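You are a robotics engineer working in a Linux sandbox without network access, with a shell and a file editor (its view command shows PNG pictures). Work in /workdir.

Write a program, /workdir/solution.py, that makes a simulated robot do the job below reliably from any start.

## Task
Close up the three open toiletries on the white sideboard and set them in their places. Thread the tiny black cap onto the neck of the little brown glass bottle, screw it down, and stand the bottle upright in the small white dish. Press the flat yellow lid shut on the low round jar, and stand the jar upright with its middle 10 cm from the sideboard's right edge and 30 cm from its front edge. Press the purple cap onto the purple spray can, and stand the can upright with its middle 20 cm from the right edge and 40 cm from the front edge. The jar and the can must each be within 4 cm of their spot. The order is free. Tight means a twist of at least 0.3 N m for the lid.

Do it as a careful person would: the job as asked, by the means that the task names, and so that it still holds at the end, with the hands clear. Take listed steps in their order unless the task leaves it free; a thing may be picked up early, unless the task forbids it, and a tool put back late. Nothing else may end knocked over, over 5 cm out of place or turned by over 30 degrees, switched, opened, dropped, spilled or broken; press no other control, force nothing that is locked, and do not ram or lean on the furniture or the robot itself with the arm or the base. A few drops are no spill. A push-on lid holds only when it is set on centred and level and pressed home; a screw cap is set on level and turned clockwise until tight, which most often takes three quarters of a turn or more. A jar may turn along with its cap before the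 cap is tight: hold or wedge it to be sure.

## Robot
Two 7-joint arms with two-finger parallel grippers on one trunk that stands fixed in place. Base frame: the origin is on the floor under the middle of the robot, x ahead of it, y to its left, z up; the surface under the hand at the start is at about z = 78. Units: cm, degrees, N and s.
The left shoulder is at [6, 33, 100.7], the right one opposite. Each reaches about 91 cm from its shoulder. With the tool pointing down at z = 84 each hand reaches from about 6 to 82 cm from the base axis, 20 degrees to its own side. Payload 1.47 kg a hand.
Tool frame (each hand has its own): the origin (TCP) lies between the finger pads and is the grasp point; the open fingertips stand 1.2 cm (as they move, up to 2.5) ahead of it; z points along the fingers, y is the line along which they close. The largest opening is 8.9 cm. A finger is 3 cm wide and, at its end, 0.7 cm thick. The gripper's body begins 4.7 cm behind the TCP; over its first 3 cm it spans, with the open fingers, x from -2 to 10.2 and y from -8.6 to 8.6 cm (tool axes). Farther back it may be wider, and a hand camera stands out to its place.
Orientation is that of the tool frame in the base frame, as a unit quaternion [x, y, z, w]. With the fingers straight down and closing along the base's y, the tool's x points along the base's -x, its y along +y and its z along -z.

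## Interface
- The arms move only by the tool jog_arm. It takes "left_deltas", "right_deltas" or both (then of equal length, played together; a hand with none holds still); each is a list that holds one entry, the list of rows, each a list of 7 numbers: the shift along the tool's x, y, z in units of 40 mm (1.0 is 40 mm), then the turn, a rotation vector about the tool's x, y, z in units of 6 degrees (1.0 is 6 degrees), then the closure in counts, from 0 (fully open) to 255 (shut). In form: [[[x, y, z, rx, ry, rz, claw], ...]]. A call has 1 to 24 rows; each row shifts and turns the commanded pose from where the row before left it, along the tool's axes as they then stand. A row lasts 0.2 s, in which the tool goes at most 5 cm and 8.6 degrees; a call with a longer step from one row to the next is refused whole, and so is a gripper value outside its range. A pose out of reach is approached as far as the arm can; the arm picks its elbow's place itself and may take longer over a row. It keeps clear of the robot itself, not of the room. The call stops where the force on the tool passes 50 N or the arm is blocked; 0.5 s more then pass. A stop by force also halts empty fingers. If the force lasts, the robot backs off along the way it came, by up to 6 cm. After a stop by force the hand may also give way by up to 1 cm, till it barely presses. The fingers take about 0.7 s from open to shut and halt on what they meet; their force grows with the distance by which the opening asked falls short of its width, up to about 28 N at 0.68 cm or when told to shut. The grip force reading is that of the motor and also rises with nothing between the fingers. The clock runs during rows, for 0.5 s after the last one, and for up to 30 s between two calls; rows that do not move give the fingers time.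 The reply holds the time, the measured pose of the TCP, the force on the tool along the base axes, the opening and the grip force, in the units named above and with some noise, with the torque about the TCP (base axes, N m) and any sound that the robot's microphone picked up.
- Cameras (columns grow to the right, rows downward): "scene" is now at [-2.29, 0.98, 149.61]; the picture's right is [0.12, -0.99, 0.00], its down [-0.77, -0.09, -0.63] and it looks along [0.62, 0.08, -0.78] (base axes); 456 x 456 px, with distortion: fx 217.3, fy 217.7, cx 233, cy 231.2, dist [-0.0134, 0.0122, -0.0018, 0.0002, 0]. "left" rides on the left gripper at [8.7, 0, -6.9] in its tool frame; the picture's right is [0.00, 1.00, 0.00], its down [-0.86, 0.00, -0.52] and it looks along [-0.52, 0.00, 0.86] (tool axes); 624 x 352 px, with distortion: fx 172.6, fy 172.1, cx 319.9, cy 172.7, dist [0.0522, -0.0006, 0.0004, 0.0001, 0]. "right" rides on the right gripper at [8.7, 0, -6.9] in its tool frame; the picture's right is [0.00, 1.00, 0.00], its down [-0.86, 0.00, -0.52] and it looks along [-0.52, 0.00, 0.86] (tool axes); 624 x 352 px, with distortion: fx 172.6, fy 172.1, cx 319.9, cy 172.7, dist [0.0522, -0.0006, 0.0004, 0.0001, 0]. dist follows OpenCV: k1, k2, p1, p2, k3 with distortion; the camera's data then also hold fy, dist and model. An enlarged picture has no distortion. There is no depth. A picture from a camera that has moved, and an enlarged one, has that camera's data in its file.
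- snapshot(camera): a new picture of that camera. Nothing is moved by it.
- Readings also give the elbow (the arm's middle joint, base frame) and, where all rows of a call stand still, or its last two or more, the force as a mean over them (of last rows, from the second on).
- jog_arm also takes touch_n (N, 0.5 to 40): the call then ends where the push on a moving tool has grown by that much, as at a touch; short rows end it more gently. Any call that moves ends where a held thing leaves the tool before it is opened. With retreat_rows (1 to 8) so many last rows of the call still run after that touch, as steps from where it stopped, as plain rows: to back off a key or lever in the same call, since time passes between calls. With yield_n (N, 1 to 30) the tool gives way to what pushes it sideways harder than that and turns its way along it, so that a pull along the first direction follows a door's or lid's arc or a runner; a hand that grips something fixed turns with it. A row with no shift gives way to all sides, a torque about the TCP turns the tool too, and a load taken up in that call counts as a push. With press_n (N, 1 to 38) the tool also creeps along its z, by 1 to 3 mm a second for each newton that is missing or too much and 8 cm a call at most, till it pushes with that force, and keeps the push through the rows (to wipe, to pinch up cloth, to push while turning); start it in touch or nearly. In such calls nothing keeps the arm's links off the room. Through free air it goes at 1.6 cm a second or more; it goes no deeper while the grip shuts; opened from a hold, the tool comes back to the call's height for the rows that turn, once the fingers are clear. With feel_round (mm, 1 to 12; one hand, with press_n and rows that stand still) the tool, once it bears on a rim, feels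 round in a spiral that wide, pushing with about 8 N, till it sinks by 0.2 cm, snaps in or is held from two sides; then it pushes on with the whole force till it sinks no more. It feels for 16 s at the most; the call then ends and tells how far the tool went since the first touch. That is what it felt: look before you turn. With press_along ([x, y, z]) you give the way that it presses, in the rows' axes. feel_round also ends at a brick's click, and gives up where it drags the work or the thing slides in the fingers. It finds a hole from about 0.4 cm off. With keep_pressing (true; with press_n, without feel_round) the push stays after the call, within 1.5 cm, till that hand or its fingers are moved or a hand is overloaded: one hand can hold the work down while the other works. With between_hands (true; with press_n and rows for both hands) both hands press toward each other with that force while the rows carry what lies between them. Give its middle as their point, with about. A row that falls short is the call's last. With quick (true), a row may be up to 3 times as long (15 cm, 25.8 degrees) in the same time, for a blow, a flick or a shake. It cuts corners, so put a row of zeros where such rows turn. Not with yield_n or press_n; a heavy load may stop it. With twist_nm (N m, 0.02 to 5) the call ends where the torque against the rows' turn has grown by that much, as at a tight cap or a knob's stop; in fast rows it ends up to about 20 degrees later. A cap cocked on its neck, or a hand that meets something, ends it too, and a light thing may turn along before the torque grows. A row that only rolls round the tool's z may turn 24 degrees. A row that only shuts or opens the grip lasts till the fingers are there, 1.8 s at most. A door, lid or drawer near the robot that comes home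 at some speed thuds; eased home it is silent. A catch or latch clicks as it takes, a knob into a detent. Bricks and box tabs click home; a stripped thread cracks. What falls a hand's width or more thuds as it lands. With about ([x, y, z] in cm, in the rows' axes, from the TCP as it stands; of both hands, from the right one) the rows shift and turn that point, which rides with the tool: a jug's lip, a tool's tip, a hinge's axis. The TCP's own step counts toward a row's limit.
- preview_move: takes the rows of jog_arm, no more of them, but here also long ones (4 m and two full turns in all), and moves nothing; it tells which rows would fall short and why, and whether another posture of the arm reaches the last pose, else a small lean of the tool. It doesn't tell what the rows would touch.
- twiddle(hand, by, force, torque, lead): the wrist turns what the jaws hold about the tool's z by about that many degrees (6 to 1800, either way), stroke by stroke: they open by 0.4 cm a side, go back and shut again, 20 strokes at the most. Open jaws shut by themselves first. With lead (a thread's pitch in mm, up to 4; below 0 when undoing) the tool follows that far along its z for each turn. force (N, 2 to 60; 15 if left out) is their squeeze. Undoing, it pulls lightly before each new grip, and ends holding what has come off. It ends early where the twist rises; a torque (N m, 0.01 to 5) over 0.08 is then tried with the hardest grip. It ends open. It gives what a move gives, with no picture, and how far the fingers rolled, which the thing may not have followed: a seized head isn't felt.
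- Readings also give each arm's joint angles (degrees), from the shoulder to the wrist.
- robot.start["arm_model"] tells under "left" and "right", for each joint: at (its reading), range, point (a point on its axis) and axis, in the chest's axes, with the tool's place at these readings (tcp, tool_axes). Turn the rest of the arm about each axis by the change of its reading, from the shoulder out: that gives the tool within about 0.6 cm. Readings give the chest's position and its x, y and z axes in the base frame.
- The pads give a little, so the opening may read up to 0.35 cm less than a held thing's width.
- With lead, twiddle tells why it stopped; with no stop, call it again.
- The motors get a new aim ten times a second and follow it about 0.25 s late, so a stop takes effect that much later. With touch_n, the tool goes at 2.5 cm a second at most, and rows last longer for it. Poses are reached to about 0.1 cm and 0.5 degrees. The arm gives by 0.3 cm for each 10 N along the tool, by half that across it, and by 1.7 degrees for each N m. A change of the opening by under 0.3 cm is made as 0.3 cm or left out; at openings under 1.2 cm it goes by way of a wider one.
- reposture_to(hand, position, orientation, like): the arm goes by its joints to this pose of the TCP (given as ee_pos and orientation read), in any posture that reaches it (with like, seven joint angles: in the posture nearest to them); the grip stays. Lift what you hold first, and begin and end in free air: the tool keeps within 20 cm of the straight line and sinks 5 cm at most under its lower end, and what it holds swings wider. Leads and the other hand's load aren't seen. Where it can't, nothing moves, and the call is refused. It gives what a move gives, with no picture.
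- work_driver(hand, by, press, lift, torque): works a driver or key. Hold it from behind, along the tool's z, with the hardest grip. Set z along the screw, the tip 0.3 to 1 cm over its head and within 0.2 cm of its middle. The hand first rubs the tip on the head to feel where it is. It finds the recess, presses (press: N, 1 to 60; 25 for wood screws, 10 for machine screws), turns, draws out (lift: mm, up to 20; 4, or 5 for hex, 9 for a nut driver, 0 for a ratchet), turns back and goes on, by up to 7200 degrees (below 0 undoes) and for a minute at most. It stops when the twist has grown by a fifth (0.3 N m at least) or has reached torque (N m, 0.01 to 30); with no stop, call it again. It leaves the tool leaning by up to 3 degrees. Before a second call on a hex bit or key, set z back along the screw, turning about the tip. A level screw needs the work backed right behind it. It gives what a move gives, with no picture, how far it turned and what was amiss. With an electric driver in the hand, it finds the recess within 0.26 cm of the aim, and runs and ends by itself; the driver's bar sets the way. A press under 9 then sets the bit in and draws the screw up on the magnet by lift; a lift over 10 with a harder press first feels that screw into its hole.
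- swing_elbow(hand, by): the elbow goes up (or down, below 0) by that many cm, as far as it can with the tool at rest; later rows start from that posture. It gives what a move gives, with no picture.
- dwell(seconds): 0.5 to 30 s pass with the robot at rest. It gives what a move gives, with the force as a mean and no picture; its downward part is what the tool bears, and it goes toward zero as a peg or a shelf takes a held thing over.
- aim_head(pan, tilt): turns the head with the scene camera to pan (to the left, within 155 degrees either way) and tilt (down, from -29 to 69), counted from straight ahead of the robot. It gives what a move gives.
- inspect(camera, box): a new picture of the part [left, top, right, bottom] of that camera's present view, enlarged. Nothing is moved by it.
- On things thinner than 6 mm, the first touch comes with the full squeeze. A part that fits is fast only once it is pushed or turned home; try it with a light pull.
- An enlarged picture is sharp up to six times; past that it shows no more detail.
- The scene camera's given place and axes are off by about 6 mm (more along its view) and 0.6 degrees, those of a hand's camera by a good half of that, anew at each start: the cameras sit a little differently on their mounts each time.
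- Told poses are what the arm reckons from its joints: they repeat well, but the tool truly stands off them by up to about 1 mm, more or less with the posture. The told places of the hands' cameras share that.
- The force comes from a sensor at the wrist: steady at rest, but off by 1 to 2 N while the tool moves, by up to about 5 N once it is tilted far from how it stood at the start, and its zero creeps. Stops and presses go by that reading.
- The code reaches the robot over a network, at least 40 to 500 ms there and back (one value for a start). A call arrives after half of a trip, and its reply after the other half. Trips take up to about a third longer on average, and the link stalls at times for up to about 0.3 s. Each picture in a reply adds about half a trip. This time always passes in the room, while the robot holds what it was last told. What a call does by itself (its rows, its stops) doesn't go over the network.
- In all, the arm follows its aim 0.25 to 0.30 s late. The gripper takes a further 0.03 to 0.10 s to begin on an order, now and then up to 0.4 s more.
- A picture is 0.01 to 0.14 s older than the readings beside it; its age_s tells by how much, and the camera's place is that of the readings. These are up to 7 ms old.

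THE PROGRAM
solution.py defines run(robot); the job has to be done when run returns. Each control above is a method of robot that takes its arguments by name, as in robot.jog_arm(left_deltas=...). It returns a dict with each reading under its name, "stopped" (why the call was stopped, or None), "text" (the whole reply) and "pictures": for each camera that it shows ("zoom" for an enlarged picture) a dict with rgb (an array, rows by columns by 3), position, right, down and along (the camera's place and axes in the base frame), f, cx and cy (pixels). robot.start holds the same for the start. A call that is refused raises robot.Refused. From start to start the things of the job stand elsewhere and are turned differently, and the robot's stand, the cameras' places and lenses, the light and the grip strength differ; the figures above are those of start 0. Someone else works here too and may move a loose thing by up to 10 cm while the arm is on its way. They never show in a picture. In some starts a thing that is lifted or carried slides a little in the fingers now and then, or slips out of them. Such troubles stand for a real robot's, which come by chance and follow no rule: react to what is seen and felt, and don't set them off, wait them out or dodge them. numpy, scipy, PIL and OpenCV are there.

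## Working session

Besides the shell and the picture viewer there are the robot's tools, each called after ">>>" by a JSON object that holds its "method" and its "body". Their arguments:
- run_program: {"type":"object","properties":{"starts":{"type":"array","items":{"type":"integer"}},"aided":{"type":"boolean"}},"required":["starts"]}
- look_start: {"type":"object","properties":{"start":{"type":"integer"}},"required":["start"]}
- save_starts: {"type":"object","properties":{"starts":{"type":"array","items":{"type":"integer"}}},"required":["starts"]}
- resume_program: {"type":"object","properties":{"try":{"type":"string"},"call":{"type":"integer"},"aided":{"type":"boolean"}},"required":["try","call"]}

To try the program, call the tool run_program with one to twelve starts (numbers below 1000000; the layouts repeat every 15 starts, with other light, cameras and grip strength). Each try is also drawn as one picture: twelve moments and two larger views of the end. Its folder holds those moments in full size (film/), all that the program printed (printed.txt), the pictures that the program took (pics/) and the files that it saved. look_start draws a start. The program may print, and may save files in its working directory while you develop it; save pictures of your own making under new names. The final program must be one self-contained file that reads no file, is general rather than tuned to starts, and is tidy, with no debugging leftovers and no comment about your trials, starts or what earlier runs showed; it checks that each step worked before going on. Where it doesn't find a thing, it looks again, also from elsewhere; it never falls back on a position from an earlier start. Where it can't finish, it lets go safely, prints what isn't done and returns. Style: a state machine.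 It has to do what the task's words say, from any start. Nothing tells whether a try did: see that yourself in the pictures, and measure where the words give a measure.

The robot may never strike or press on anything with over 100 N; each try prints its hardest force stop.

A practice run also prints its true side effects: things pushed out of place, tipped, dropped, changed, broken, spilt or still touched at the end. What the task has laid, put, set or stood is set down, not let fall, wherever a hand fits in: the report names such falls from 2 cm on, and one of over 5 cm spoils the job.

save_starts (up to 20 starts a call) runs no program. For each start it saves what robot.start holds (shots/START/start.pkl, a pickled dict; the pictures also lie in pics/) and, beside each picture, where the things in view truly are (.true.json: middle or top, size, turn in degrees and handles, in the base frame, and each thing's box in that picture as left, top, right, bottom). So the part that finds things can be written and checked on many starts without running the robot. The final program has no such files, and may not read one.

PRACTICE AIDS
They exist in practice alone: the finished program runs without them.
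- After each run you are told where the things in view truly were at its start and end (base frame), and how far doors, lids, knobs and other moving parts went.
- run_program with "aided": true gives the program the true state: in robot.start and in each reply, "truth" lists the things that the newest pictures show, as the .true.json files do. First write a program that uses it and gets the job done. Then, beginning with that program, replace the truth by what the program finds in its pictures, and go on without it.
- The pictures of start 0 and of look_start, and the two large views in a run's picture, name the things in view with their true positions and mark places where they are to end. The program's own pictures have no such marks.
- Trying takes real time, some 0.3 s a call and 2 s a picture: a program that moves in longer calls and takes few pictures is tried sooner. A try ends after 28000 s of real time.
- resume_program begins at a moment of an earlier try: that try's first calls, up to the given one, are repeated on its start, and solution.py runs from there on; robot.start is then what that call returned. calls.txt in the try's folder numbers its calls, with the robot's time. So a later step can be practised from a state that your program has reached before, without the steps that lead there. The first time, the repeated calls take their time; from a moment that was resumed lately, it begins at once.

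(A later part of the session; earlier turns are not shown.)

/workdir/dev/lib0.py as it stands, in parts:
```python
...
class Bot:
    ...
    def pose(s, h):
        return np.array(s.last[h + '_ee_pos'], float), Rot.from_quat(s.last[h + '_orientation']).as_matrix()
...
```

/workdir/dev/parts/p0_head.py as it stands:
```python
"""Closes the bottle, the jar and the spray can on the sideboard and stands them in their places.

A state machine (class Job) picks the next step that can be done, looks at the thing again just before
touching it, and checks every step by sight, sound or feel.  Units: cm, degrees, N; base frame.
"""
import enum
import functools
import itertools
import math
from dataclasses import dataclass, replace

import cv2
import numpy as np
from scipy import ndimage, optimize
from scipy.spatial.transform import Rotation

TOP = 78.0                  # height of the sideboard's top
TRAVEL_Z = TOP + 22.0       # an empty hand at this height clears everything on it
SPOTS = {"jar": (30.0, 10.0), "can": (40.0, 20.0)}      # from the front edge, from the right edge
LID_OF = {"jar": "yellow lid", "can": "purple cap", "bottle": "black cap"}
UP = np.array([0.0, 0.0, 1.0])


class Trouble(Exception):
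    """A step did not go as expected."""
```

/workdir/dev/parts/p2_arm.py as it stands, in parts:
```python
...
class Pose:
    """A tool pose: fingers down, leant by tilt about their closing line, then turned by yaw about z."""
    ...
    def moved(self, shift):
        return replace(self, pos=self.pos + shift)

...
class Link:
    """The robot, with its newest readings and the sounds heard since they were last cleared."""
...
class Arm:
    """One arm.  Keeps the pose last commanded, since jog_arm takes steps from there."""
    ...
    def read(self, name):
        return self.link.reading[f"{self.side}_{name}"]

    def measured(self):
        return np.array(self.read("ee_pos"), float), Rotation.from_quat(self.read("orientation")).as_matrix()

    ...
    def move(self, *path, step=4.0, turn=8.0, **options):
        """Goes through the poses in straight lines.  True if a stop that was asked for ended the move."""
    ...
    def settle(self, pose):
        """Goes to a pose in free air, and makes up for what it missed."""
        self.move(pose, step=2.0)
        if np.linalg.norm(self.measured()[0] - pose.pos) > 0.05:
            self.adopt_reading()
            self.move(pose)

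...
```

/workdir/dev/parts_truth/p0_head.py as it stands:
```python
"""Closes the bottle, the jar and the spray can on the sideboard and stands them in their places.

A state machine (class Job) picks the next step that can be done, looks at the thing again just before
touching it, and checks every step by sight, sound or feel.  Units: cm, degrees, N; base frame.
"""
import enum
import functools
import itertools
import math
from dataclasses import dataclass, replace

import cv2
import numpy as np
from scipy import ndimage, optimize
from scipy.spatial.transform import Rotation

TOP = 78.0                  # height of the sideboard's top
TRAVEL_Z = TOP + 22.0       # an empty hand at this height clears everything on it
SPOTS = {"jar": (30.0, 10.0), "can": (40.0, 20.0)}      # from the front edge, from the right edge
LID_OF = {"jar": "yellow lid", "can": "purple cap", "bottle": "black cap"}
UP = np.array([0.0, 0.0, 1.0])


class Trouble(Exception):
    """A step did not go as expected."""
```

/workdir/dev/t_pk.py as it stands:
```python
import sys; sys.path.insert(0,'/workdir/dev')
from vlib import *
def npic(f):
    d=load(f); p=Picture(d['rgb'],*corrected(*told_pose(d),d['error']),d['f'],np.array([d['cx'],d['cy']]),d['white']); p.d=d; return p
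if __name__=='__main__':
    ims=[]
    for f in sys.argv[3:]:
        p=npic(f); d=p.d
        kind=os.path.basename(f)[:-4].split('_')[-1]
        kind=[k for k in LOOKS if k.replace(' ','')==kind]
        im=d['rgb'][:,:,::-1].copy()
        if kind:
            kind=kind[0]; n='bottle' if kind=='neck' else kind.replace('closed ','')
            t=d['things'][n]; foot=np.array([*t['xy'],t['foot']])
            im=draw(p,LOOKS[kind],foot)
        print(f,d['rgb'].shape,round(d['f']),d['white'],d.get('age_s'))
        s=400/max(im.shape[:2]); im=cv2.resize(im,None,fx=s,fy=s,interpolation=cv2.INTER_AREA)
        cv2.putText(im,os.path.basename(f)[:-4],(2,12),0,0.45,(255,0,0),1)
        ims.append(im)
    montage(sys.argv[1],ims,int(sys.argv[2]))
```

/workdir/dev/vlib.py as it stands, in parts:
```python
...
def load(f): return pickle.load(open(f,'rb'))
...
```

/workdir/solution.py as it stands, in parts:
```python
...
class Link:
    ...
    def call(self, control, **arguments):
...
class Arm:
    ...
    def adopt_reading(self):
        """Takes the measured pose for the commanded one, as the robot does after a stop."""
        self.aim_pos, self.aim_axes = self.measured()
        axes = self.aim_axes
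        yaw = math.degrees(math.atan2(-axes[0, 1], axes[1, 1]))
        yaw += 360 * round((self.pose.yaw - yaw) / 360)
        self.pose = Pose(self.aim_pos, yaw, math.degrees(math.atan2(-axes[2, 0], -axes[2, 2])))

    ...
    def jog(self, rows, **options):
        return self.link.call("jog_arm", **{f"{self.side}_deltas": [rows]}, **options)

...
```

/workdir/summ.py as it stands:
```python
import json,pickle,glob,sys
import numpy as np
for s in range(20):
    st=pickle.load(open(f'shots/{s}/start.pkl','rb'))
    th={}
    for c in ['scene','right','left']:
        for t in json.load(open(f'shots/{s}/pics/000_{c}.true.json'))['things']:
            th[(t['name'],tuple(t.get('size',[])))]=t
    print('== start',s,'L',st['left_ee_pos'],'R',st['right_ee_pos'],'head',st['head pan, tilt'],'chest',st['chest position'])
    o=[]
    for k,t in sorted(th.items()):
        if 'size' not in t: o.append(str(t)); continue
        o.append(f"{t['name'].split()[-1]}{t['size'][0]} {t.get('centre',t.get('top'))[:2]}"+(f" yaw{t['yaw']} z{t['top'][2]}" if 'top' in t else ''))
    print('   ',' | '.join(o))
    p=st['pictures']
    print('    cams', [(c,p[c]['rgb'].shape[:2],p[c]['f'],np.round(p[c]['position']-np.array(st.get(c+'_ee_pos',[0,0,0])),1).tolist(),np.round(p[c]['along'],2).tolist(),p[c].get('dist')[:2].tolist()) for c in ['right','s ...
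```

>>> {"method": "run_program", "body": {"starts": [12,28,43], "aided": true}}

```text
start 12: the program ran to its end; ended at 639 s after 347 calls; force stops 0; side effects: none; picture: runs/021_start12/film.png
truly, at the start (base frame, cm): oil dropper bottle middle [29.7, 1.4, 82.0], turned -19.0 degrees; trinket dish middle [84.3, 20.9, 79.2], turned -145.0 degrees; body butter jar middle [47.5, -12.6, 80.5], turned -135.0 degrees; white sideboard top top [58.0, 45.0, 78.0], turned -90.0 degrees; hair spray can middle [39.3, -1.2, 85.7], turned 42.0 degrees; lid middle [36.0, -10.0, 78.5], turned -90.0 degrees; lid middle [37.0, 5.0, 78.9], turned -90.0 degrees; lid middle [36.0, 20.0, 80.1], turned -90.0 degrees
truly, at the end (base frame, cm): oil dropper bottle middle [84.9, 21.1, 82.8], turned 36.0 degrees; trinket dish middle [84.3, 20.9, 79.2], turned -145.0 degrees; body butter jar middle [47.2, -12.3, 80.5], turned -137.0 degrees; white sideboard top top [58.0, 45.0, 78.0], turned -90.0 degrees; hair spray can middle [64.8, -10.1, 85.7], turned 20.0 degrees; tail comb middle [29.5, -57.0, 75.9], turned -82.0 degrees; lid middle [51.4, -13.1, 81.1], turned -107.0 degrees
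truly, parts that move: sideboard top drawer slides from 0 (shut) to 400 (open) mm: 0 at the start, 0 to 0 on the way, 0 at the end; sideboard right door turns from 0 (shut) to 88 (open) degrees: 0 at the start, 0 to 0 on the way, 0 at the end
PRESS_LID: the jar is not where it was expected
APPROACH: the jar is not where it was expected
APPROACH: the jar is not where it was expected
PRESS_TOP: the right arm did not get there: it fell short
SURVEY: the right arm did not get there: it fell short
APPROACH: the jar is not where it was expected
PRESS_TOP: the right arm did not get there: it fell short
SURVEY: the right arm did not get there: it fell short
APPROACH: the jar is not where it was expected
PRESS_TOP: the right arm did not get there: it fell short
SURVEY: the right arm did not get there: it fell short
APPROACH: the jar is not where it was expected
PRESS_TOP: the right arm did not get there: it fell short
SURVEY: the right arm did not get there: it fell short
Not done: the yellow lid is not fast on the jar.
Not done: the jar is not in its place.

start 28: the program ran to its end; ended at 561 s after 281 calls; force stops 0; side effects: none; picture: runs/021_start28/film.png
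truly, at the start (base frame, cm): oil dropper bottle middle [59.0, -2.7, 82.0], turned -79.0 degrees; trinket dish middle [74.7, 8.9, 79.2], turned 140.0 degrees; body butter jar middle [56.0, -13.3, 80.5], turned -47.0 degrees; white sideboard top top [63.0, 40.0, 78.0], turned -90.0 degrees; hair spray can middle [62.5, 21.6, 85.7], turned 88.0 degrees; lid middle [41.0, 15.0, 80.1], turned -90.0 degrees; lid middle [41.0, -15.0, 78.5], turned -90.0 degrees; lid middle [42.0, 0.0, 78.9], turned -90.0 degrees
truly, at the end (base frame, cm): oil dropper bottle middle [75.0, 8.8, 82.8], turned -63.0 degrees; trinket dish middle [74.7, 8.9, 79.2], turned 140.0 degrees; body butter jar middle [59.9, -24.8, 80.5], turned -58.0 degrees; white sideboard top top [63.0, 40.0, 78.0], turned -90.0 degrees; hair spray can middle [70.0, -14.8, 85.7], turned 59.0 degrees; lid middle [59.9, -24.8, 82.8], turned -116.0 degrees; tail comb middle [34.5, -62.0, 75.9], turned -82.0 degrees
truly, parts that move: sideboard right door turns from 0 (shut) to 88 (open) degrees: 0 at the start, 0 to 0 on the way, 0 at the end; sideboard top drawer slides from 0 (shut) to 400 (open) mm: 0 at the start, 0 to 0 on the way, 0 at the end; sideboard middle drawer slides from 0 (shut) to 400 (open) mm: 0 at the start, 0 to 0 on the way, 0 at the end
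The purple cap slid in the fingers; it is set down to be taken anew.
SET_DOWN: the purple cap left the fingers
SURVEY: the left arm did not get there: stopped in row 2 (left hand): the held thing left the tool; the commanded pose is now the measured one
The can slid in the fingers; it is set down to be taken anew.
All three are closed and stand in their places.

start 43: the program ran to its end; ended at 423 s after 245 calls; force stops 0; side effects: none; picture: runs/021_start43/film.png
truly, at the start (base frame, cm): oil dropper bottle middle [59.0, -2.7, 82.0], turned -79.0 degrees; trinket dish middle [74.7, 8.9, 79.2], turned 140.0 degrees; body butter jar middle [56.0, -13.3, 80.5], turned -47.0 degrees; white sideboard top top [63.0, 40.0, 78.0], turned -90.0 degrees; hair spray can middle [62.5, 21.6, 85.7], turned 88.0 degrees; lid middle [41.0, -15.0, 78.5], turned -90.0 degrees; lid middle [42.0, 0.0, 78.9], turned -90.0 degrees; lid middle [41.0, 15.0, 80.1], turned -90.0 degrees
truly, at the end (base frame, cm): oil dropper bottle middle [74.8, 8.9, 82.8], turned -62.0 degrees; trinket dish middle [74.7, 8.9, 79.2], turned 140.0 degrees; body butter jar middle [59.7, -24.9, 80.5], turned -59.0 degrees; white sideboard top top [63.0, 40.0, 78.0], turned -90.0 degrees; hair spray can middle [69.8, -14.8, 85.7], turned 60.0 degrees; lid middle [59.7, -24.9, 82.8], turned -109.0 degrees; tail comb middle [34.5, -62.0, 75.9], turned -82.0 degrees
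truly, parts that move: sideboard right door turns from 0 (shut) to 88 (open) degrees: 0 at the start, 0 to 0 on the way, 0 at the end; sideboard top drawer slides from 0 (shut) to 400 (open) mm: 0 at the start, 0 to 0 on the way, 0 at the end
All three are closed and stand in their places.
```

```bash
cd /workdir; python dev/summ.py '021*' | cut -c1-700 | grep -v search; grep -h '@ sight left bottle' runs/021*/log.txt
```

```text
021_start12 press_lid h 0.09, turned 0 | press_lid h 0.60, turned 0 | sight right closed jar 0.9 fit 0.26 [ 47.88 -12.66] LOST [ 0.06 -0.17] | TROUBLE the jar is not where it was expected | sight right closed jar 0.9 fit 0.28 [ 47.19 -12.74] LOST [ 0.18 -0.12] | TROUBLE the jar is not where it was expected | sight right closed jar 0.9 fit 0.24 [ 47.1  -12.14] LOST [0.44 0.09] | TROUBLE the jar is not where it was expected | press_top h 5.66, turned 0 | TROUBLE the right arm did not get there: it fell short | TROUBLE the right arm did not get there: it fell short | sight right closed jar 0.9 fit 0.26 [ 47.04 -12.12] LOST [ 0.5  -0.11] | TROUBLE the jar is not where it was expected | press_top
021_start28 watch purple cap 3.3 | TROUBLE the purple cap left the fingers | TROUBLE the left arm did not get there: stopped in row 2 (left hand): the held thing left the tool; the commanded pose is now the measured one | press_lid h 0.05, turned 0 | watch closed can 3.15 | press_lid h 0.62, turned 0 | screw_cap h 0.25, turned 0 | leave_bottle h -0.22, turned 261 | glance left fit 0.34 [74.85  9.16] [0.15 0.26] | glance left fit 0.43 [74.7   9.16] [-0.    0.26]
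021_start43 press_lid h 0.07, turned 0 | press_lid h 0.59, turned 0 | screw_cap h 0.25, turned 0 | leave_bottle h 0.31, turned 263 | glance left fit 0.37 [74.8   8.97] [0.1  0.07] | glance left fit 0.40 [74.73  8.9 ] [ 0.03 -0.  ]
('sight', False, 'black cap') 6 fit min 0.45 med 0.59 err med 0.19 max 0.24
('sight', False, 'bottle') 15 fit min 0.45 med 0.58 err med 0.19 max 0.35
('sight', False, 'can') 6 fit min 0.34 med 0.36 err med 0.24 max 0.26
('sight', False, 'closed bottle') 9 fit min 0.42 med 0.47 err med 0.23 max 0.40
('sight', False, 'closed can') 15 fit min 0.37 med 0.46 err med 0.28 max 0.44
('sight', False, 'closed jar') 27 fit min 0.24 med 0.40 err med 0.33 max 1.00
('sight', False, 'jar') 6 fit min 0.41 med 0.55 err med 0.10 max 0.18
('sight', False, 'neck') 3 fit min 0.47 med 0.48 err med 0.07 max 0.12
('sight', False, 'purple cap') 8 fit min 0.35 med 0.47 err med 0.24 max 0.41
('sight', False, 'yellow lid') 42 fit min 0.33 med 0.64 err med 0.16 max 0.30
@ sight left bottle 3.0 fit 0.56 [29.59  1.45]  [-0.11  0.05]
@ sight left bottle 0.9 fit 0.45 [29.5   1.54]  [-0.2   0.14]
@ sight left bottle 0.9 fit 0.54 [42.25 -0.54]  [-0.15  0.06]
@ sight left bottle 3.0 fit 0.58 [42.36 -0.24]  [-0.04  0.36]
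@ sight left bottle 0.9 fit 0.56 [42.3  -0.26]  [-0.1   0.34]
@ sight left bottle 3.0 fit 0.63 [56.68 -4.43]  [-0.02  0.37]
@ sight left bottle 0.9 fit 0.52 [56.7  -4.49]  [0.   0.31]
@ sight left bottle 3.0 fit 0.54 [56.64 -4.62]  [0.04 0.28]
@ sight left bottle 0.9 fit 0.51 [56.56 -4.66]  [-0.04  0.24]
```

```bash
cd /workdir; cat > dev/lg.sh <<'EOF'
#!/bin/bash
# lg.sh run pattern before after [nth]
n=$(grep -n "$2" /workdir/runs/$1/log.txt | sed -n "${5:-1}p" | cut -d: -f1)
sed -n "$((n-$3)),$((n+$4))p" /workdir/runs/$1/log.txt | grep -v "search head\|inspect" | sed -e "s/'joint angles': \[[^]]*\]//; s/.*joints allow a turn[^]]*\]//; s/'stopped': None, //; s/'//g; s/'mean force[^]]*\]//" | grep -v '^ *$' | cut -c1-260
EOF
chmod +x dev/lg.sh; dev/lg.sh 021_start12 'STATE set_lid_on.*yellow' 0 52; grep '@ mount' runs/021_start12/log.txt; ls runs/021_start12/*jar*.pkl | head -8
```

```text
@ STATE set_lid_on 201.5 (yellow lid, right, 0.0, [47.8, -12.7, 82.3], h 2.53, turned 0)
@ sight right jar 2.0 fit 0.46 [ 47.41 -12.62]  [-0.09 -0.02]
@ sight right jar 0.6 fit 0.41 [ 47.56 -12.77]  [ 0.06 -0.17]
#104 jog_arm {right_deltas: 3 rows sum [5.23, -0.01, 0.0, 0.0, 0.0, 0.0] claw 255}
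    {time_s: 203.8, ee_pos: [47.49, -12.86, 86.79], wrist_force: [0.1, 0.5, 0.6], ft_torque: [-0.08, 0.01, 0.0], opening: 7.13, grip_force: 27.9, }
#105 jog_arm {right_deltas: 1 rows sum [0.0, 0.0, 1.2, 0.0, 0.0, 0.0] claw 255}
    {time_s: 204.6, ee_pos: [47.51, -12.81, 85.64], wrist_force: [0.4, 0.7, 0.5], ft_torque: [-0.12, 0.06, 0.0], opening: 7.13, grip_force: 27.9, }
#106 jog_arm {right_deltas: 1 rows sum [0.03, -0.01, 0.04, 0.08, -0.33, 0.28] claw 255}
    {time_s: 205.4, ee_pos: [47.5, -12.82, 85.63], wrist_force: [0.3, 0.7, 0.6], ft_torque: [-0.11, 0.04, 0.0], opening: 7.13, grip_force: 28.1, }
#107 jog_arm {right_deltas: 15 rows sum [0.0, 0.0, 2.2, 0.0, 0.0, 0.0] claw 255, touch_n: 3}
    {stopped: "stopped in row 8 (right hand): the force on the tool changed by as much as was asked; the commanded pose now lies on the rows line, as far along as the tool got", time_s: 207.6, ee_pos: [47.52, -12.81, 84.8], wrist_force: [0.3, 0.3, 1.0], ft_tor
 | stopped in row 8 (right hand): the force on the tool changed by as much as was asked; the commanded pose now lies on the rows line, as far along as the tool got
@ STATE press_lid 207.6 (yellow lid, right, 0.0, [47.8, -12.7, 82.3], h 0.60, turned 0)
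#108 jog_arm {right_deltas: 24 rows sum [0.0, 0.0, 1.4, -0.14, 0.0, 0.0] claw 255, touch_n: 15}
    {stopped: "stopped in row 15 (right hand): the force on the tool changed by as much as was asked; the commanded pose now lies on the rows line, as far along as the tool got", time_s: 211.3, ee_pos: [47.59, -12.76, 84.77], wrist_force: [-0.1, 0.9, 1.9], ft_
 | stopped in row 15 (right hand): the force on the tool changed by as much as was asked; the commanded pose now lies on the rows line, as far along as the tool got
#109 jog_arm {right_deltas: 24 rows sum [0.01, 0.0, 1.4, -0.05, 0.0, 0.0] claw 255, touch_n: 19}
    {time_s: 216.7, ee_pos: [47.89, -12.62, 84.28], wrist_force: [-0.3, 1.1, 16.3], ft_torque: [-0.08, 0.03, -0.03], opening: 7.13, grip_force: 26.7, }
#110 jog_arm {right_deltas: 1 rows sum [0.0, 0.0, 0.0, 0.0, 0.0, 0.0] claw 0}
    {time_s: 218.6, ee_pos: [47.84, -12.64, 84.31], wrist_force: [0.2, 0.6, 0.5], mean force: [0.21, 0.65, 0.74], ft_torque: [-0.1, 0.02, 0.0], opening: 8.87, grip_force: 0.1, }
#111 jog_arm {right_deltas: 3 rows sum [-0.07, 0.0, -4.83, -0.0, 0.22, -0.19] claw 0}
    {time_s: 219.8, ee_pos: [47.45, -12.84, 88.11], wrist_force: [0.4, 0.4, 0.1], ft_torque: [-0.07, 0.06, -0.01], opening: 8.87, grip_force: 0.1, }
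@ sight right closed jar 0.9 fit 0.26 [ 47.88 -12.66] LOST [ 0.06 -0.17]
@ TROUBLE the jar is not where it was expected
@ STATE recover 219.8 (yellow lid, right, 0.0, [47.8, -12.7, 82.3], h 3.91, turned 0)
@ STATE survey 219.8 
#113 jog_arm {right_deltas: 14 rows sum [-22.81, 18.86, -22.5, 0.0, 0.0, 38.48] claw 0}
    {time_s: 223.6, ee_pos: [32.89, -39.03, 110.65], wrist_force: [0.4, 0.7, 0.4], ft_torque: [-0.1, 0.07, 0.0], opening: 8.87, grip_force: 0.1, }
@ STATE choose 223.6 
@ STATE approach 223.6 (closed jar, right, 0.0, [48.4, -12.7, 78.0], h 28.24, turned 0)
#115 jog_arm {right_deltas: 1 rows sum [0.0, 0.0, 0.0, 0.0, 0.0, 0.0] claw 0}
    {time_s: 226.8, ee_pos: [32.91, -39.0, 110.66], wrist_force: [0.1, 0.3, 0.5], mean force: [0.02, 0.39, 0.53], ft_torque: [-0.06, 0.02, 0.0], opening: 8.87, grip_force: 0.1, }
#116 jog_arm {right_deltas: 11 rows sum [22.61, -19.5, 10.7, 0.0, 0.0, -38.16] claw 0}
    {time_s: 230.4, ee_pos: [48.33, -12.74, 99.95], wrist_force: [0.2, 0.5, 0.6], ft_torque: [-0.08, 0.03, 0.0], opening: 8.87, grip_force: 0.1, }
@ mount left [ 0.37  0.13 -1.07  0.   -0.13 -0.21]
@ mount right [-0.02  0.6  -1.04  0.16  0.01 -0.01]
runs/021_start12/102_sight2.0_jar.pkl
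runs/021_start12/103_sight0.6_jar.pkl
runs/021_start12/112_sight0.9_closedjar.pkl
runs/021_start12/117_sight3.0_closedjar.pkl
runs/021_start12/119_sight0.9_closedjar.pkl
runs/021_start12/124_sight3.0_closedjar.pkl
runs/021_start12/126_sight0.9_closedjar.pkl
runs/021_start12/131_sight3.0_closedjar.pkl
```

```bash
cd /workdir; dev/lg.sh 021_start28 'watch purple cap 3.3' 12 42; python dev/t_pk.py a 4 $(ls runs/021_start12/*jar*.pkl | head -8) $(ls runs/021_start28/*watch_purple*.pkl | head -4)
```

```text
@ STATE take 128.2 (purple cap, left, 0.0, [61.9, 21.1, 90.3], h -6.07, turned 0)
#47 jog_arm {left_deltas: 13 rows sum [0.0, 0.0, 6.3, 0.0, 0.0, 0.0] claw 51, touch_n: 5}
    {time_s: 131.7, ee_pos: [40.85, 15.14, 81.4], wrist_force: [0.1, -0.4, 0.1], ft_torque: [0.07, 0.01, 0.0], opening: 7.08, grip_force: 0.1, }
#48 jog_arm {left_deltas: 1 rows sum [0.0, 0.0, 0.0, 0.0, 0.0, 0.0] claw 255}
    {time_s: 133.6, ee_pos: [40.86, 15.15, 81.42], wrist_force: [-0.1, -0.3, 0.2], mean force: [-0.04, -0.29, 0.18], ft_torque: [0.05, -0.01, 0.0], opening: 4.55, grip_force: 26.6, }
@ STATE carry 133.6 (purple cap, left, 0.0, [61.9, 21.1, 90.3], h -12.24, turned 0)
#49 jog_arm {left_deltas: 4 rows sum [0.0, 0.0, -3.06, 0.0, 0.0, 0.0] claw 255}
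    {time_s: 135.2, ee_pos: [40.89, 15.12, 84.49], wrist_force: [0.0, 0.2, -0.1], ft_torque: [0.03, -0.01, -0.01], opening: 4.37, grip_force: 2.6, }
@ watch purple cap 3.3
@ STATE set_down 135.2 (purple cap, left, 0.0, [40.9, 15.1, 78.0], h 0.07, turned 0)
#51 jog_arm {left_deltas: 1 rows sum [0.05, 0.03, 0.0, 0.0, 0.0, 0.0] claw 255}
    {time_s: 136.7, ee_pos: [40.93, 15.09, 84.67], wrist_force: [-0.5, 0.4, 3.9], ft_torque: [0.05, -0.01, -0.02], opening: 0.0, grip_force: 22.3, }
@ TROUBLE the purple cap left the fingers
@ STATE recover 136.7 (purple cap, left, 0.0, [40.9, 15.1, 78.0], h 0.25, turned 0)
@ STATE survey 136.7 
#52 jog_arm {left_deltas: 15 rows sum [-16.37, -18.61, -26.28, 0.0, 0.0, -40.48] claw 255}
    {stopped: stopped in row 2 (left hand): the held thing left the tool; the commanded pose is now the measured one, time_s: 138.0, ee_pos: [40.93, 15.08, 91.45], wrist_force: [0.2, -0.1, -0.2], ft_torque: [0.02, 0.03, 0.0], opening: 0.0, grip_force: 19.9, }
 | stopped in row 2 (left hand): the held thing left the tool; the commanded pose is now the measured one
@ TROUBLE the left arm did not get there: stopped in row 2 (left hand): the held thing left the tool; the commanded pose is now the measured one
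@ STATE recover 138.0 (purple cap, left, 0.0, [40.9, 15.1, 78.0], h 7.03, turned 0)
@ STATE survey 138.0 
#53 jog_arm {left_deltas: 14 rows sum [-16.38, -18.68, -19.24, -0.12, 0.03, -40.41] claw 255}
    {time_s: 141.6, ee_pos: [32.97, 39.05, 110.63], wrist_force: [-0.2, -0.2, -0.4], ft_torque: [0.04, -0.04, 0.0], opening: 0.0, grip_force: 20.3, }
@ STATE choose 141.6 
@ STATE approach 141.6 (purple cap, left, 0.0, [61.9, 21.1, 90.3], h 16.97, turned 0)
#55 jog_arm {left_deltas: 1 rows sum [0.0, 0.0, 0.0, 0.0, 0.0, 0.0] claw 51}
    {time_s: 145.6, ee_pos: [32.98, 39.01, 110.61], wrist_force: [-0.3, 0.0, -0.2], mean force: [-0.05, -0.13, -0.19], ft_torque: [0.01, -0.04, 0.0], opening: 7.13, grip_force: 0.0, }
#56 jog_arm {left_deltas: 18 rows sum [22.45, -1.07, 10.7, 0.0, 0.0, 99.21] claw 51}
    {time_s: 150.7, ee_pos: [41.64, 15.12, 99.91], wrist_force: [0.2, 0.1, 0.2], ft_torque: [0.0, 0.02, 0.0], opening: 7.13, grip_force: 0.1, }
@ sight left purple cap 3.0 fit 0.49 [41.86 15.72]  [-0.04  0.22]
#58 jog_arm {left_deltas: 4 rows sum [-0.63, -0.22, 12.34, 0.0, 0.0, 0.0] claw 51}
    {time_s: 152.9, ee_pos: [41.84, 15.81, 87.59], wrist_force: [-0.1, -0.3, 0.2], ft_torque: [0.06, -0.02, 0.0], opening: 7.13, grip_force: 0.2, }
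@ sight left purple cap 0.9 fit 0.46 [41.84 15.76]  [-0.06  0.26]
#60 jog_arm {left_deltas: 1 rows sum [-0.04, 0.02, 0.0, 0.0, 0.0, 0.0] claw 51}
    {time_s: 155.2, ee_pos: [41.83, 15.82, 87.62], wrist_force: [-0.1, -0.1, -0.1], ft_torque: [0.03, -0.01, 0.0], opening: 7.13, grip_force: 0.1, }
runs/021_start12/102_sight2.0_jar.pkl (350, 624, 3) 297 [131. 134. 126.] 0.033
runs/021_start12/103_sight0.6_jar.pkl (350, 624, 3) 432 [131. 134. 126.] 0.045
runs/021_start12/112_sight0.9_closedjar.pkl (350, 624, 3) 489 [131. 134. 126.] 0.018
runs/021_start12/117_sight3.0_closedjar.pkl (350, 624, 3) 451 [131. 134. 126.] 0.021
runs/021_start12/119_sight0.9_closedjar.pkl (350, 624, 3) 489 [131. 134. 126.] 0.02
runs/021_start12/124_sight3.0_closedjar.pkl (350, 624, 3) 461 [131. 134. 126.] 0.035
runs/021_start12/126_sight0.9_closedjar.pkl (350, 624, 3) 497 [131. 134. 126.] 0.029
runs/021_start12/131_sight3.0_closedjar.pkl (350, 624, 3) 452 [131. 134. 126.] 0.042
runs/021_start28/050_watch_purplecap.pkl (350, 624, 3) 458 [95. 98. 94.] 0.026
runs/021_start28/065_watch_purplecap.pkl (350, 624, 3) 454 [95. 98. 94.] 0.013
runs/021_start28/067_watch_purplecap.pkl (350, 624, 3) 458 [95. 98. 94.] 0.038
runs/021_start28/069_watch_purplecap.pkl (350, 624, 3) 458 [95. 98. 94.] 0.037
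```

View /workdir/view/a.png

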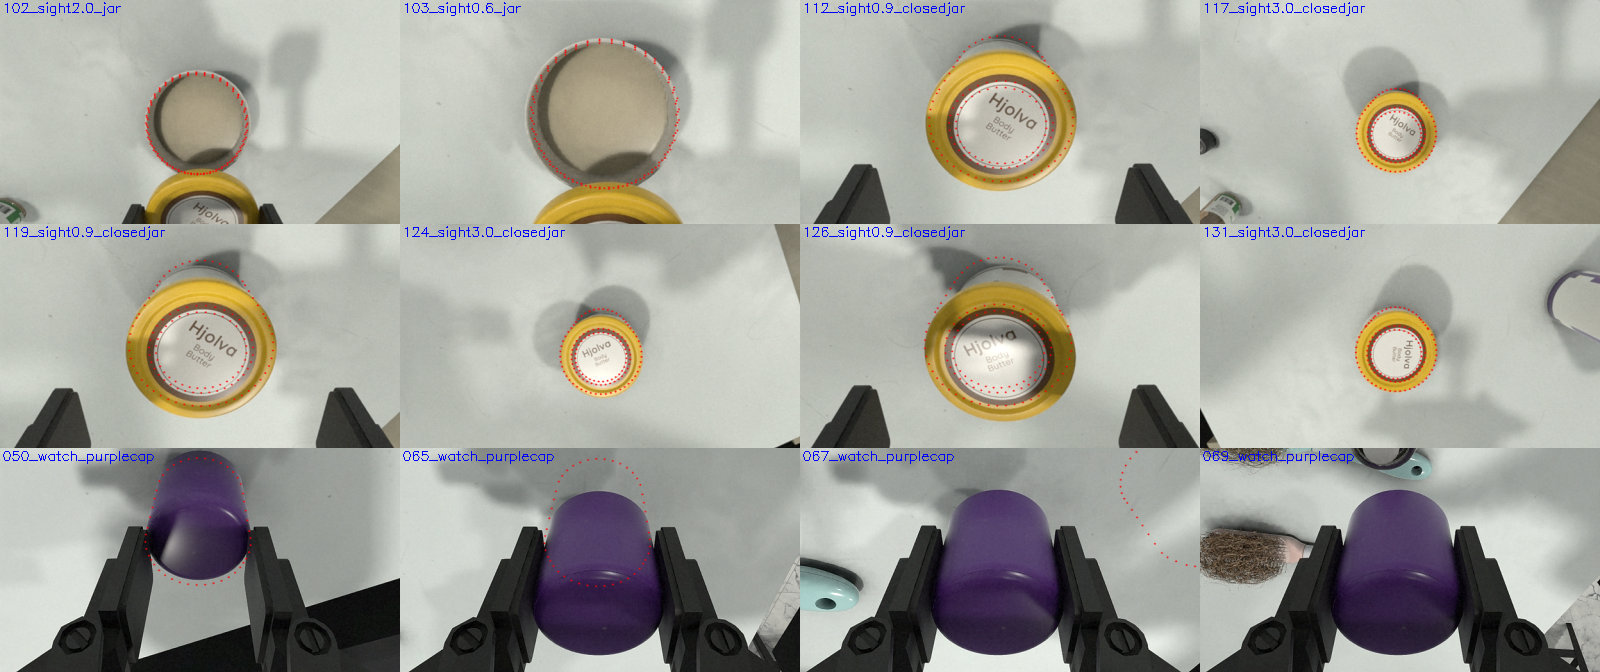

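```bash
cd /workdir; dev/lg.sh 021_start12 'STATE press_top' 0 22 | cut -c1-220; grep -A2 '^#10[89] ' runs/021_start12/log.txt | grep -o "heard[^|]*"; grep '@ sight right yellow' runs/021_start12/log.txt; python - <<'EOF'
import pickle,glob
for f in sorted(glob.glob('/workdir/runs/021_start12/*.pkl')):
    n=int(f.split('/')[-1][:3])
    if 90<=n<=145:
        d=pickle.load(open(f,'rb')); T=d['truth']
        print(f.split('/')[-1],T['yellow lid']['centre'],T['yellow lid']['foot_top_z'],T['jar']['centre'],d['read']['right_ee_pos'])
EOF
```

```text
@ STATE press_top 260.3 (closed jar, right, 0.0, [48.4, -12.7, 78.0], h 5.66, turned 0)
#136 jog_arm {right_deltas: 1 rows sum [0.0, 0.0, 0.0, 0.0, 0.0, 0.0] claw 255}
    {time_s: 261.9, ee_pos: [47.76, -13.37, 88.05], wrist_force: [0.6, 0.3, 0.7], mean force: [0.54, 0.28, 0.73], ft_torque: [-0.05, 0.1, 0.0], opening: 0.0, grip_force: 20.6, }
#137 jog_arm {right_deltas: 1 rows sum [0.0, 0.0, 0.86, 0.0, 0.0, 0.0] claw 255}
    {time_s: 262.8, ee_pos: [47.72, -13.33, 87.21], wrist_force: [0.5, 0.4, 0.9], ft_torque: [-0.06, 0.07, 0.0], opening: 0.0, grip_force: 21.0, }
#138 jog_arm {right_deltas: 1 rows sum [0.04, 0.09, -0.04, -0.16, 0.17, 0.23] claw 255}
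    {time_s: 263.6, ee_pos: [47.87, -13.32, 87.34], wrist_force: [0.6, 0.2, 0.6], ft_torque: [-0.05, 0.09, 0.0], opening: 0.0, grip_force: 20.2, }
#139 jog_arm {right_deltas: 24 rows sum [0.0, 0.0, 1.89, 0.0, 0.0, 0.0] claw 255, touch_n: 28}
    {time_s: 269.0, ee_pos: [47.99, -13.34, 86.04], wrist_force: [-2.4, -1.9, 13.6], ft_torque: [-0.23, 0.18, 0.03], opening: 0.0, grip_force: 22.2, }
#140 jog_arm {right_deltas: 18 rows sum [0.0, 0.0, 1.41, 0.0, 0.0, 0.0] claw 255, touch_n: 28}
    {time_s: 273.3, ee_pos: [48.35, -13.19, 85.97], wrist_force: [-6.9, -5.4, 36.2], ft_torque: [-0.29, 0.27, 0.09], opening: 0.0, grip_force: 21.9, }
@ TROUBLE the right arm did not get there: it fell short
@ STATE recover 273.3 (closed jar, right, 0.0, [48.4, -12.7, 78.0], h 0.22, turned 0)
@ STATE survey 273.3 
#141 jog_arm {right_deltas: 23 rows sum [-26.12, -6.79, -24.94, 0.51, -0.52, 98.4] claw 255}
    {time_s: 278.5, ee_pos: [32.78, -38.87, 109.15], wrist_force: [0.2, 0.2, 1.0], ft_torque: [-0.04, 0.03, 0.0], opening: 0.0, grip_force: 20.2, }
@ TROUBLE the right arm did not get there: it fell short
@ sight right yellow lid 4.0 fit 0.67 [ 35.9  -10.07]  [-0.1  -0.07]
@ sight right yellow lid 2.0 fit 0.64 [ 36.02 -10.06]  [ 0.02 -0.06]
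@ sight right yellow lid 2.0 fit 0.50 [ 35.92 -10.17]  [-0.08 -0.17]
@ sight right yellow lid 2.0 fit 0.50 [ 35.92 -10.13]  [-0.08 -0.13]
@ sight right yellow lid 2.0 fit 0.64 [ 36.   -10.08]  [-0.   -0.08]
@ sight right yellow lid 2.0 fit 0.68 [ 35.89 -10.06]  [-0.11 -0.06]
@ sight right yellow lid 3.0 fit 0.64 [ 35.94 -10.1 ]  [-0.06 -0.1 ]
@ sight right yellow lid 0.9 fit 0.33 [ 35.73 -10.14]  [-0.27 -0.14]
091_sight0.9_yellowlid.pkl [36.0, -10.0, 78.5] [78.0, 78.9] [47.5, -12.6, 80.5] [35.98, -10.11, 83.96]
097_watch_yellowlid.pkl [35.9, -10.0, 81.5] [81.0, 82.0] [47.5, -12.6, 80.5] [35.66, -10.17, 82.92]
099_watch_yellowlid.pkl [38.2, -11.6, 81.5] [80.9, 82.0] [47.5, -12.6, 80.5] [37.89, -11.73, 82.87]
101_watch_yellowlid.pkl [43.1, -15.0, 85.4] [84.9, 85.9] [47.5, -12.6, 80.5] [42.79, -15.16, 86.79]
102_sight2.0_jar.pkl [43.1, -15.0, 85.4] [84.9, 85.9] [47.5, -12.6, 80.5] [42.79, -15.16, 86.79]
103_sight0.6_jar.pkl [43.1, -15.0, 85.4] [84.9, 85.9] [47.5, -12.6, 80.5] [42.79, -15.16, 86.79]
112_sight0.9_closedjar.pkl [48.0, -12.5, 83.2] [82.0, 84.4] [47.5, -12.6, 80.5] [47.45, -12.84, 88.11]
114_scene.pkl [48.0, -12.5, 83.2] [82.0, 84.4] [47.5, -12.6, 80.5] [32.89, -39.03, 110.65]
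117_sight3.0_closedjar.pkl [48.0, -12.5, 83.2] [82.0, 84.4] [47.5, -12.6, 80.5] [48.33, -12.74, 99.95]
119_sight0.9_closedjar.pkl [48.0, -12.5, 83.2] [82.0, 84.4] [47.5, -12.6, 80.5] [47.64, -12.79, 88.1]
121_scene.pkl [48.0, -12.5, 83.2] [82.0, 84.4] [47.5, -12.6, 80.5] [32.83, -38.98, 110.66]
124_sight3.0_closedjar.pkl [48.0, -12.5, 83.2] [82.0, 84.4] [47.5, -12.6, 80.5] [48.37, -12.76, 99.92]
126_sight0.9_closedjar.pkl [48.0, -12.5, 83.2] [82.0, 84.4] [47.5, -12.6, 80.5] [47.95, -12.64, 88.05]
128_scene.pkl [48.0, -12.5, 83.2] [82.0, 84.4] [47.5, -12.6, 80.5] [32.92, -39.02, 110.62]
131_sight3.0_closedjar.pkl [48.0, -12.5, 83.2] [82.0, 84.4] [47.5, -12.6, 80.5] [48.35, -12.81, 99.92]
133_sight0.9_closedjar.pkl [48.0, -12.5, 83.2] [82.0, 84.4] [47.5, -12.6, 80.5] [47.8, -12.93, 88.03]
142_scene.pkl [48.0, -12.5, 83.2] [82.1, 84.3] [47.4, -12.4, 80.5] [32.78, -38.87, 109.15]
145_sight3.0_closedjar.pkl [48.0, -12.5, 83.2] [82.1, 84.3] [47.4, -12.4, 80.5] [47.85, -13.45, 99.75]
```

```bash
cd /workdir; sed -n 98,106p runs/021_start12/calls.txt | cut -c1-100; cat > dev/parts/x_base.py <<'EOF'

def resume_arm(robot, side, claw=255):
    robot.start.setdefault("arm_model", {s: {"point": [[6, 33 * g, 0]]} for s, g in (("left", 1), ("right", -1))})
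    link = Link(robot); arm = Arm(link, side); arm.claw = claw
    return link, arm
def force(arm): return np.array(arm.read("wrist_force"))
EOF
cat > dev/parts/x1.py <<'EOF'
def run(robot):
    link, arm = resume_arm(robot, "right")
    yaw = arm.pose.yaw
    mid = np.array([47.5 - 0.27, -12.6 - 0.15, 84.2])
    arm.move(Pose(mid + 2.5 * UP, yaw))
    for dy in (-0.3, -0.15, 0, 0.15, 0.3):
        row = []
        for dx in (-0.3, -0.15, 0, 0.15, 0.3):
            home = Pose(mid + [dx, dy, 0], yaw)
            arm.settle(home.moved(1.2 * UP))
            arm.move(home.moved(-0.5 * UP), step=0.1, touch_n=2)
            row.append("%.2f" % (arm.measured()[0][2] - 84.2))
            arm.move(home.moved(1.2 * UP))
        print(dy, row, link.heard.strip())
EOF
cat > dev/xb.sh <<'EOF'
cd /workdir/dev/parts; cat p0_head.py p1_things.py p2_arm.py x_base.py $1 > /workdir/solution.py
EOF
chmod +x dev/xb.sh; dev/xb.sh x1.py
```

```text
98 199.6 s jog_arm
99 199.7 s inspect
100 201.5 s jog_arm
101 201.7 s inspect
102 202.0 s inspect
103 202.4 s inspect
104 203.8 s jog_arm
105 204.6 s jog_arm
106 205.4 s jog_arm
```

>>> {"method": "resume_program", "body": {"try": "021_start12", "call": 100, "aided": true}}

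```text
start 12: the program ran to its end; ended at 318 s after 96 calls; force stops 0; side effects: body butter/cap is still touched; picture: runs/022_start12/film.png
truly, at the start (base frame, cm): oil dropper bottle middle [29.7, 1.4, 82.0], turned -19.0 degrees; trinket dish middle [84.3, 20.9, 79.2], turned -145.0 degrees; body butter jar middle [47.5, -12.6, 80.5], turned -135.0 degrees; white sideboard top top [58.0, 45.0, 78.0], turned -90.0 degrees; hair spray can middle [39.3, -1.2, 85.7], turned 42.0 degrees; lid middle [36.0, -10.0, 78.5], turned -90.0 degrees; lid middle [37.0, 5.0, 78.9], turned -90.0 degrees; lid middle [36.0, 20.0, 80.1], turned -90.0 degrees
truly, at the end (base frame, cm): oil dropper bottle middle [29.7, 1.4, 82.0], turned -19.0 degrees; trinket dish middle [84.3, 20.9, 79.2], turned -145.0 degrees; body butter jar middle [47.5, -12.6, 80.5], turned -135.0 degrees; white sideboard top top [58.0, 45.0, 78.0], turned -90.0 degrees; hair spray can middle [64.8, -10.1, 85.7], turned 20.0 degrees; lid middle [47.8, -12.3, 84.0], turned -101.0 degrees; lid middle [64.8, -10.1, 92.4], turned -129.0 degrees; lid middle [37.0, 5.0, 78.9], turned -90.0 degrees
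truly, parts that move: sideboard top drawer slides from 0 (shut) to 400 (open) mm: 0 at the start, 0 to 0 on the way, 0 at the end; sideboard right door turns from 0 (shut) to 88 (open) degrees: 0 at the start, 0 to 0 on the way, 0 at the end
-0.3 ['0.60', '0.62', '0.64', '0.61', '0.63'] 
-0.15 ['0.60', '0.59', '0.61', '0.62', '0.60'] 
0 ['0.58', '0.59', '0.64', '0.59', '0.60'] 
0.15 ['0.63', '0.59', '0.60', '0.61', '0.61'] 
0.3 ['0.62', '0.60', '0.60', '0.60', '0.60']
```

```bash
cd /workdir; ls runs | tail -3; cat > dev/parts/x2.py <<'EOF'
def run(robot):
    link, arm = resume_arm(robot, "right")
    yaw = arm.pose.yaw
    mid = np.array([47.5 - 0.27, -12.6 - 0.15, 84.2])
    arm.move(Pose(mid + 2.5 * UP, yaw))
    home = Pose(mid + [DX, DY, 0], yaw)
    arm.settle(home.moved(1.4 * UP))
    arm.move(home.moved(-0.8 * UP), step=0.15, touch_n=3)
    def tell(tag): print(tag, (arm.measured()[0] - mid).round(2), force(arm), link.heard.strip())
    tell("touch")
    if MODE == "feel":
        r = arm.jog([[0.0] * 6 + [255]] * 3, press_n=FORCE, feel_round=4); arm.adopt_reading()
        tell("feel"); print([l for l in r["text"].split("\n") if not l.startswith(("left_", "right_", "time_s", "chest", "head", "truth", "right joints"))])
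    for f in (15, 19):
        if "snap" not in link.heard:
            arm.move(arm.pose.moved(-1.4 * UP), step=0.06, touch_n=f); tell(f)
    r = link.call("inspect", camera="right", box=[200, 100, 400, 300])
    print([(t["centre"], t["foot_top_z"]) for t in r["truth"] if t["name"] == "lid" and max(t["size"]) > 6.5])
EOF
cat > dev/x2.sh <<'EOF'
/workdir/dev/xb.sh x2.py; echo "DX, DY, MODE, FORCE = $1, $2, '$3', ${4:-18}" >> /workdir/solution.py
EOF
chmod +x dev/x2.sh; dev/x2.sh 0.3 0.0 feel 18
```

```text
021_start28
021_start43
022_start12
```

>>> {"method": "resume_program", "body": {"try": "021_start12", "call": 100, "aided": true}}

```text
start 12: the program ran to its end; ended at 218 s after 6 calls; force stops 0; side effects: body butter/cap is still touched; picture: runs/023_start12/film.png
truly, at the start (base frame, cm): oil dropper bottle middle [29.7, 1.4, 82.0], turned -19.0 degrees; trinket dish middle [84.3, 20.9, 79.2], turned -145.0 degrees; body butter jar middle [47.5, -12.6, 80.5], turned -135.0 degrees; white sideboard top top [58.0, 45.0, 78.0], turned -90.0 degrees; hair spray can middle [39.3, -1.2, 85.7], turned 42.0 degrees; lid middle [36.0, -10.0, 78.5], turned -90.0 degrees; lid middle [37.0, 5.0, 78.9], turned -90.0 degrees; lid middle [36.0, 20.0, 80.1], turned -90.0 degrees
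truly, at the end (base frame, cm): oil dropper bottle middle [29.7, 1.4, 82.0], turned -19.0 degrees; trinket dish middle [84.3, 20.9, 79.2], turned -145.0 degrees; body butter jar middle [47.3, -12.3, 80.5], turned -133.0 degrees; white sideboard top top [58.0, 45.0, 78.0], turned -90.0 degrees; hair spray can middle [64.8, -10.1, 85.7], turned 20.0 degrees; lid middle [47.3, -12.3, 82.8], turned -98.0 degrees; lid middle [64.8, -10.1, 92.4], turned -129.0 degrees; lid middle [37.0, 5.0, 78.9], turned -90.0 degrees
touch [0.3 0.  0.6] [0.2 0.5 0.8] 
feel [-0.19  0.33  0.02] [-0.2  0.6  1.4] snap
['the right tool went since the first touch: [-0.54, 0.26, -0.56]', 'heard: snap', 'stopped in row 3 (right hand): it sank and bears again, or is held from two sides; the commanded pose is now the measured one']
[([47.3, -12.3, 82.8], [82.3, 83.3])]
```

```bash
cd /workdir; dev/x2.sh -0.3 0.0 press
```

```text
(no output)
```

>>> {"method": "resume_program", "body": {"try": "021_start12", "call": 100, "aided": true}}

```text
start 12: the program ran to its end; ended at 215 s after 6 calls; force stops 0; side effects: body butter/cap is still touched; picture: runs/024_start12/film.png
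truly, at the start (base frame, cm): oil dropper bottle middle [29.7, 1.4, 82.0], turned -19.0 degrees; trinket dish middle [84.3, 20.9, 79.2], turned -145.0 degrees; body butter jar middle [47.5, -12.6, 80.5], turned -135.0 degrees; white sideboard top top [58.0, 45.0, 78.0], turned -90.0 degrees; hair spray can middle [39.3, -1.2, 85.7], turned 42.0 degrees; lid middle [36.0, -10.0, 78.5], turned -90.0 degrees; lid middle [37.0, 5.0, 78.9], turned -90.0 degrees; lid middle [36.0, 20.0, 80.1], turned -90.0 degrees
truly, at the end (base frame, cm): oil dropper bottle middle [29.7, 1.4, 82.0], turned -19.0 degrees; trinket dish middle [84.3, 20.9, 79.2], turned -145.0 degrees; body butter jar middle [47.4, -12.6, 80.7], turned -135.0 degrees; white sideboard top top [58.0, 45.0, 78.0], turned -90.0 degrees; hair spray can middle [64.8, -10.1, 85.7], turned 20.0 degrees; lid middle [47.3, -12.6, 83.1], turned -101.0 degrees; lid middle [64.8, -10.1, 92.4], turned -129.0 degrees; lid middle [37.0, 5.0, 78.9], turned -90.0 degrees
touch [-0.25  0.    0.61] [0.4 0.8 1. ] 
15 [-0.16  0.08  0.57] [-0.1  0.8  2.8] 
19 [-0.19  0.01  0.1 ] [ 0.1  0.4 -1.3] snap
[([47.3, -12.6, 83.0], [82.4, 83.7])]
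```

```bash
cd /workdir; dev/x2.sh 0.3 -0.3 feel 18
```

```text
(no output)
```

>>> {"method": "resume_program", "body": {"try": "021_start12", "call": 100, "aided": true}}

```text
start 12: the program ran to its end; ended at 232 s after 8 calls; force stops 0; side effects: body butter/cap is still touched; picture: runs/025_start12/film.png
truly, at the start (base frame, cm): oil dropper bottle middle [29.7, 1.4, 82.0], turned -19.0 degrees; trinket dish middle [84.3, 20.9, 79.2], turned -145.0 degrees; body butter jar middle [47.5, -12.6, 80.5], turned -135.0 degrees; white sideboard top top [58.0, 45.0, 78.0], turned -90.0 degrees; hair spray can middle [39.3, -1.2, 85.7], turned 42.0 degrees; lid middle [36.0, -10.0, 78.5], turned -90.0 degrees; lid middle [37.0, 5.0, 78.9], turned -90.0 degrees; lid middle [36.0, 20.0, 80.1], turned -90.0 degrees
truly, at the end (base frame, cm): oil dropper bottle middle [29.7, 1.4, 82.0], turned -19.0 degrees; trinket dish middle [84.3, 20.9, 79.2], turned -145.0 degrees; body butter jar middle [47.6, -12.2, 80.5], turned -133.0 degrees; white sideboard top top [58.0, 45.0, 78.0], turned -90.0 degrees; hair spray can middle [64.8, -10.1, 85.7], turned 20.0 degrees; lid middle [48.2, -12.8, 83.4], turned -100.0 degrees; lid middle [64.8, -10.1, 92.4], turned -129.0 degrees; lid middle [37.0, 5.0, 78.9], turned -90.0 degrees
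touch [ 0.27 -0.29  0.6 ] [-0.1  0.4  1.1] 
feel [ 0.32 -0.42  0.61] [0.8 2.2 6.7] 
['the right tool went since the first touch: [-0.03, -0.14, 0.01]']
15 [ 0.4  -0.4   0.53] [0.3 0.4 1.5] 
19 [ 0.67 -0.21  0.52] [0.  0.4 2.4] 
[([48.2, -12.8, 83.4], [82.8, 83.9])]
```

```bash
cd /workdir; dev/x2.sh 0.0 0.0 feel 18
```

```text
(no output)
```

>>> {"method": "resume_program", "body": {"try": "021_start12", "call": 100, "aided": true}}

```text
start 12: the program ran to its end; ended at 228 s after 7 calls; force stops 0; side effects: body butter/cap is still touched; picture: runs/026_start12/film.png
truly, at the start (base frame, cm): oil dropper bottle middle [29.7, 1.4, 82.0], turned -19.0 degrees; trinket dish middle [84.3, 20.9, 79.2], turned -145.0 degrees; body butter jar middle [47.5, -12.6, 80.5], turned -135.0 degrees; white sideboard top top [58.0, 45.0, 78.0], turned -90.0 degrees; hair spray can middle [39.3, -1.2, 85.7], turned 42.0 degrees; lid middle [36.0, -10.0, 78.5], turned -90.0 degrees; lid middle [37.0, 5.0, 78.9], turned -90.0 degrees; lid middle [36.0, 20.0, 80.1], turned -90.0 degrees
truly, at the end (base frame, cm): oil dropper bottle middle [29.7, 1.4, 82.0], turned -19.0 degrees; trinket dish middle [84.3, 20.9, 79.2], turned -145.0 degrees; body butter jar middle [47.6, -12.7, 80.5], turned -137.0 degrees; white sideboard top top [58.0, 45.0, 78.0], turned -90.0 degrees; hair spray can middle [64.8, -10.1, 85.7], turned 20.0 degrees; lid middle [47.6, -12.6, 82.8], turned -101.0 degrees; lid middle [64.8, -10.1, 92.4], turned -129.0 degrees; lid middle [37.0, 5.0, 78.9], turned -90.0 degrees
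touch [ 0.05 -0.04  0.18] [0.1 0.6 1.3] 
feel [ 0.05 -0.09  0.16] [1.5 2.8 7.3] 
['the right tool went since the first touch: [-0.06, -0.08, 0.0]']
15 [ 0.03 -0.07  0.05] [0.  0.2 1.5] snap
[([47.6, -12.7, 82.8], [82.3, 83.3])]
```

```bash
cd /workdir; dev/x2.sh -0.35 0.25 feel 18
```

```text
(no output)
```

>>> {"method": "resume_program", "body": {"try": "021_start12", "call": 100, "aided": true}}

```text
start 12: the program ran to its end; ended at 233 s after 8 calls; force stops 0; side effects: body butter/cap is still touched; picture: runs/027_start12/film.png
truly, at the start (base frame, cm): oil dropper bottle middle [29.7, 1.4, 82.0], turned -19.0 degrees; trinket dish middle [84.3, 20.9, 79.2], turned -145.0 degrees; body butter jar middle [47.5, -12.6, 80.5], turned -135.0 degrees; white sideboard top top [58.0, 45.0, 78.0], turned -90.0 degrees; hair spray can middle [39.3, -1.2, 85.7], turned 42.0 degrees; lid middle [36.0, -10.0, 78.5], turned -90.0 degrees; lid middle [37.0, 5.0, 78.9], turned -90.0 degrees; lid middle [36.0, 20.0, 80.1], turned -90.0 degrees
truly, at the end (base frame, cm): oil dropper bottle middle [29.7, 1.4, 82.0], turned -19.0 degrees; trinket dish middle [84.3, 20.9, 79.2], turned -145.0 degrees; body butter jar middle [47.9, -12.4, 80.5], turned -135.0 degrees; white sideboard top top [58.0, 45.0, 78.0], turned -90.0 degrees; hair spray can middle [64.8, -10.1, 85.7], turned 20.0 degrees; lid middle [47.8, -12.3, 83.2], turned -101.0 degrees; lid middle [64.8, -10.1, 92.4], turned -129.0 degrees; lid middle [37.0, 5.0, 78.9], turned -90.0 degrees
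touch [-0.26  0.26  0.61] [0.3 0.8 0.9] 
feel [-0.16  0.15  0.58] [0.4 2.2 7.2] 
['the right tool went since the first touch: [0.03, -0.1, -0.01]']
15 [-0.12  0.16  0.43] [-0.9  0.5  2.2] 
19 [0.24 0.26 0.34] [-0.2  0.9  1.1] 
[([47.8, -12.3, 83.2], [82.5, 84.0])]
```

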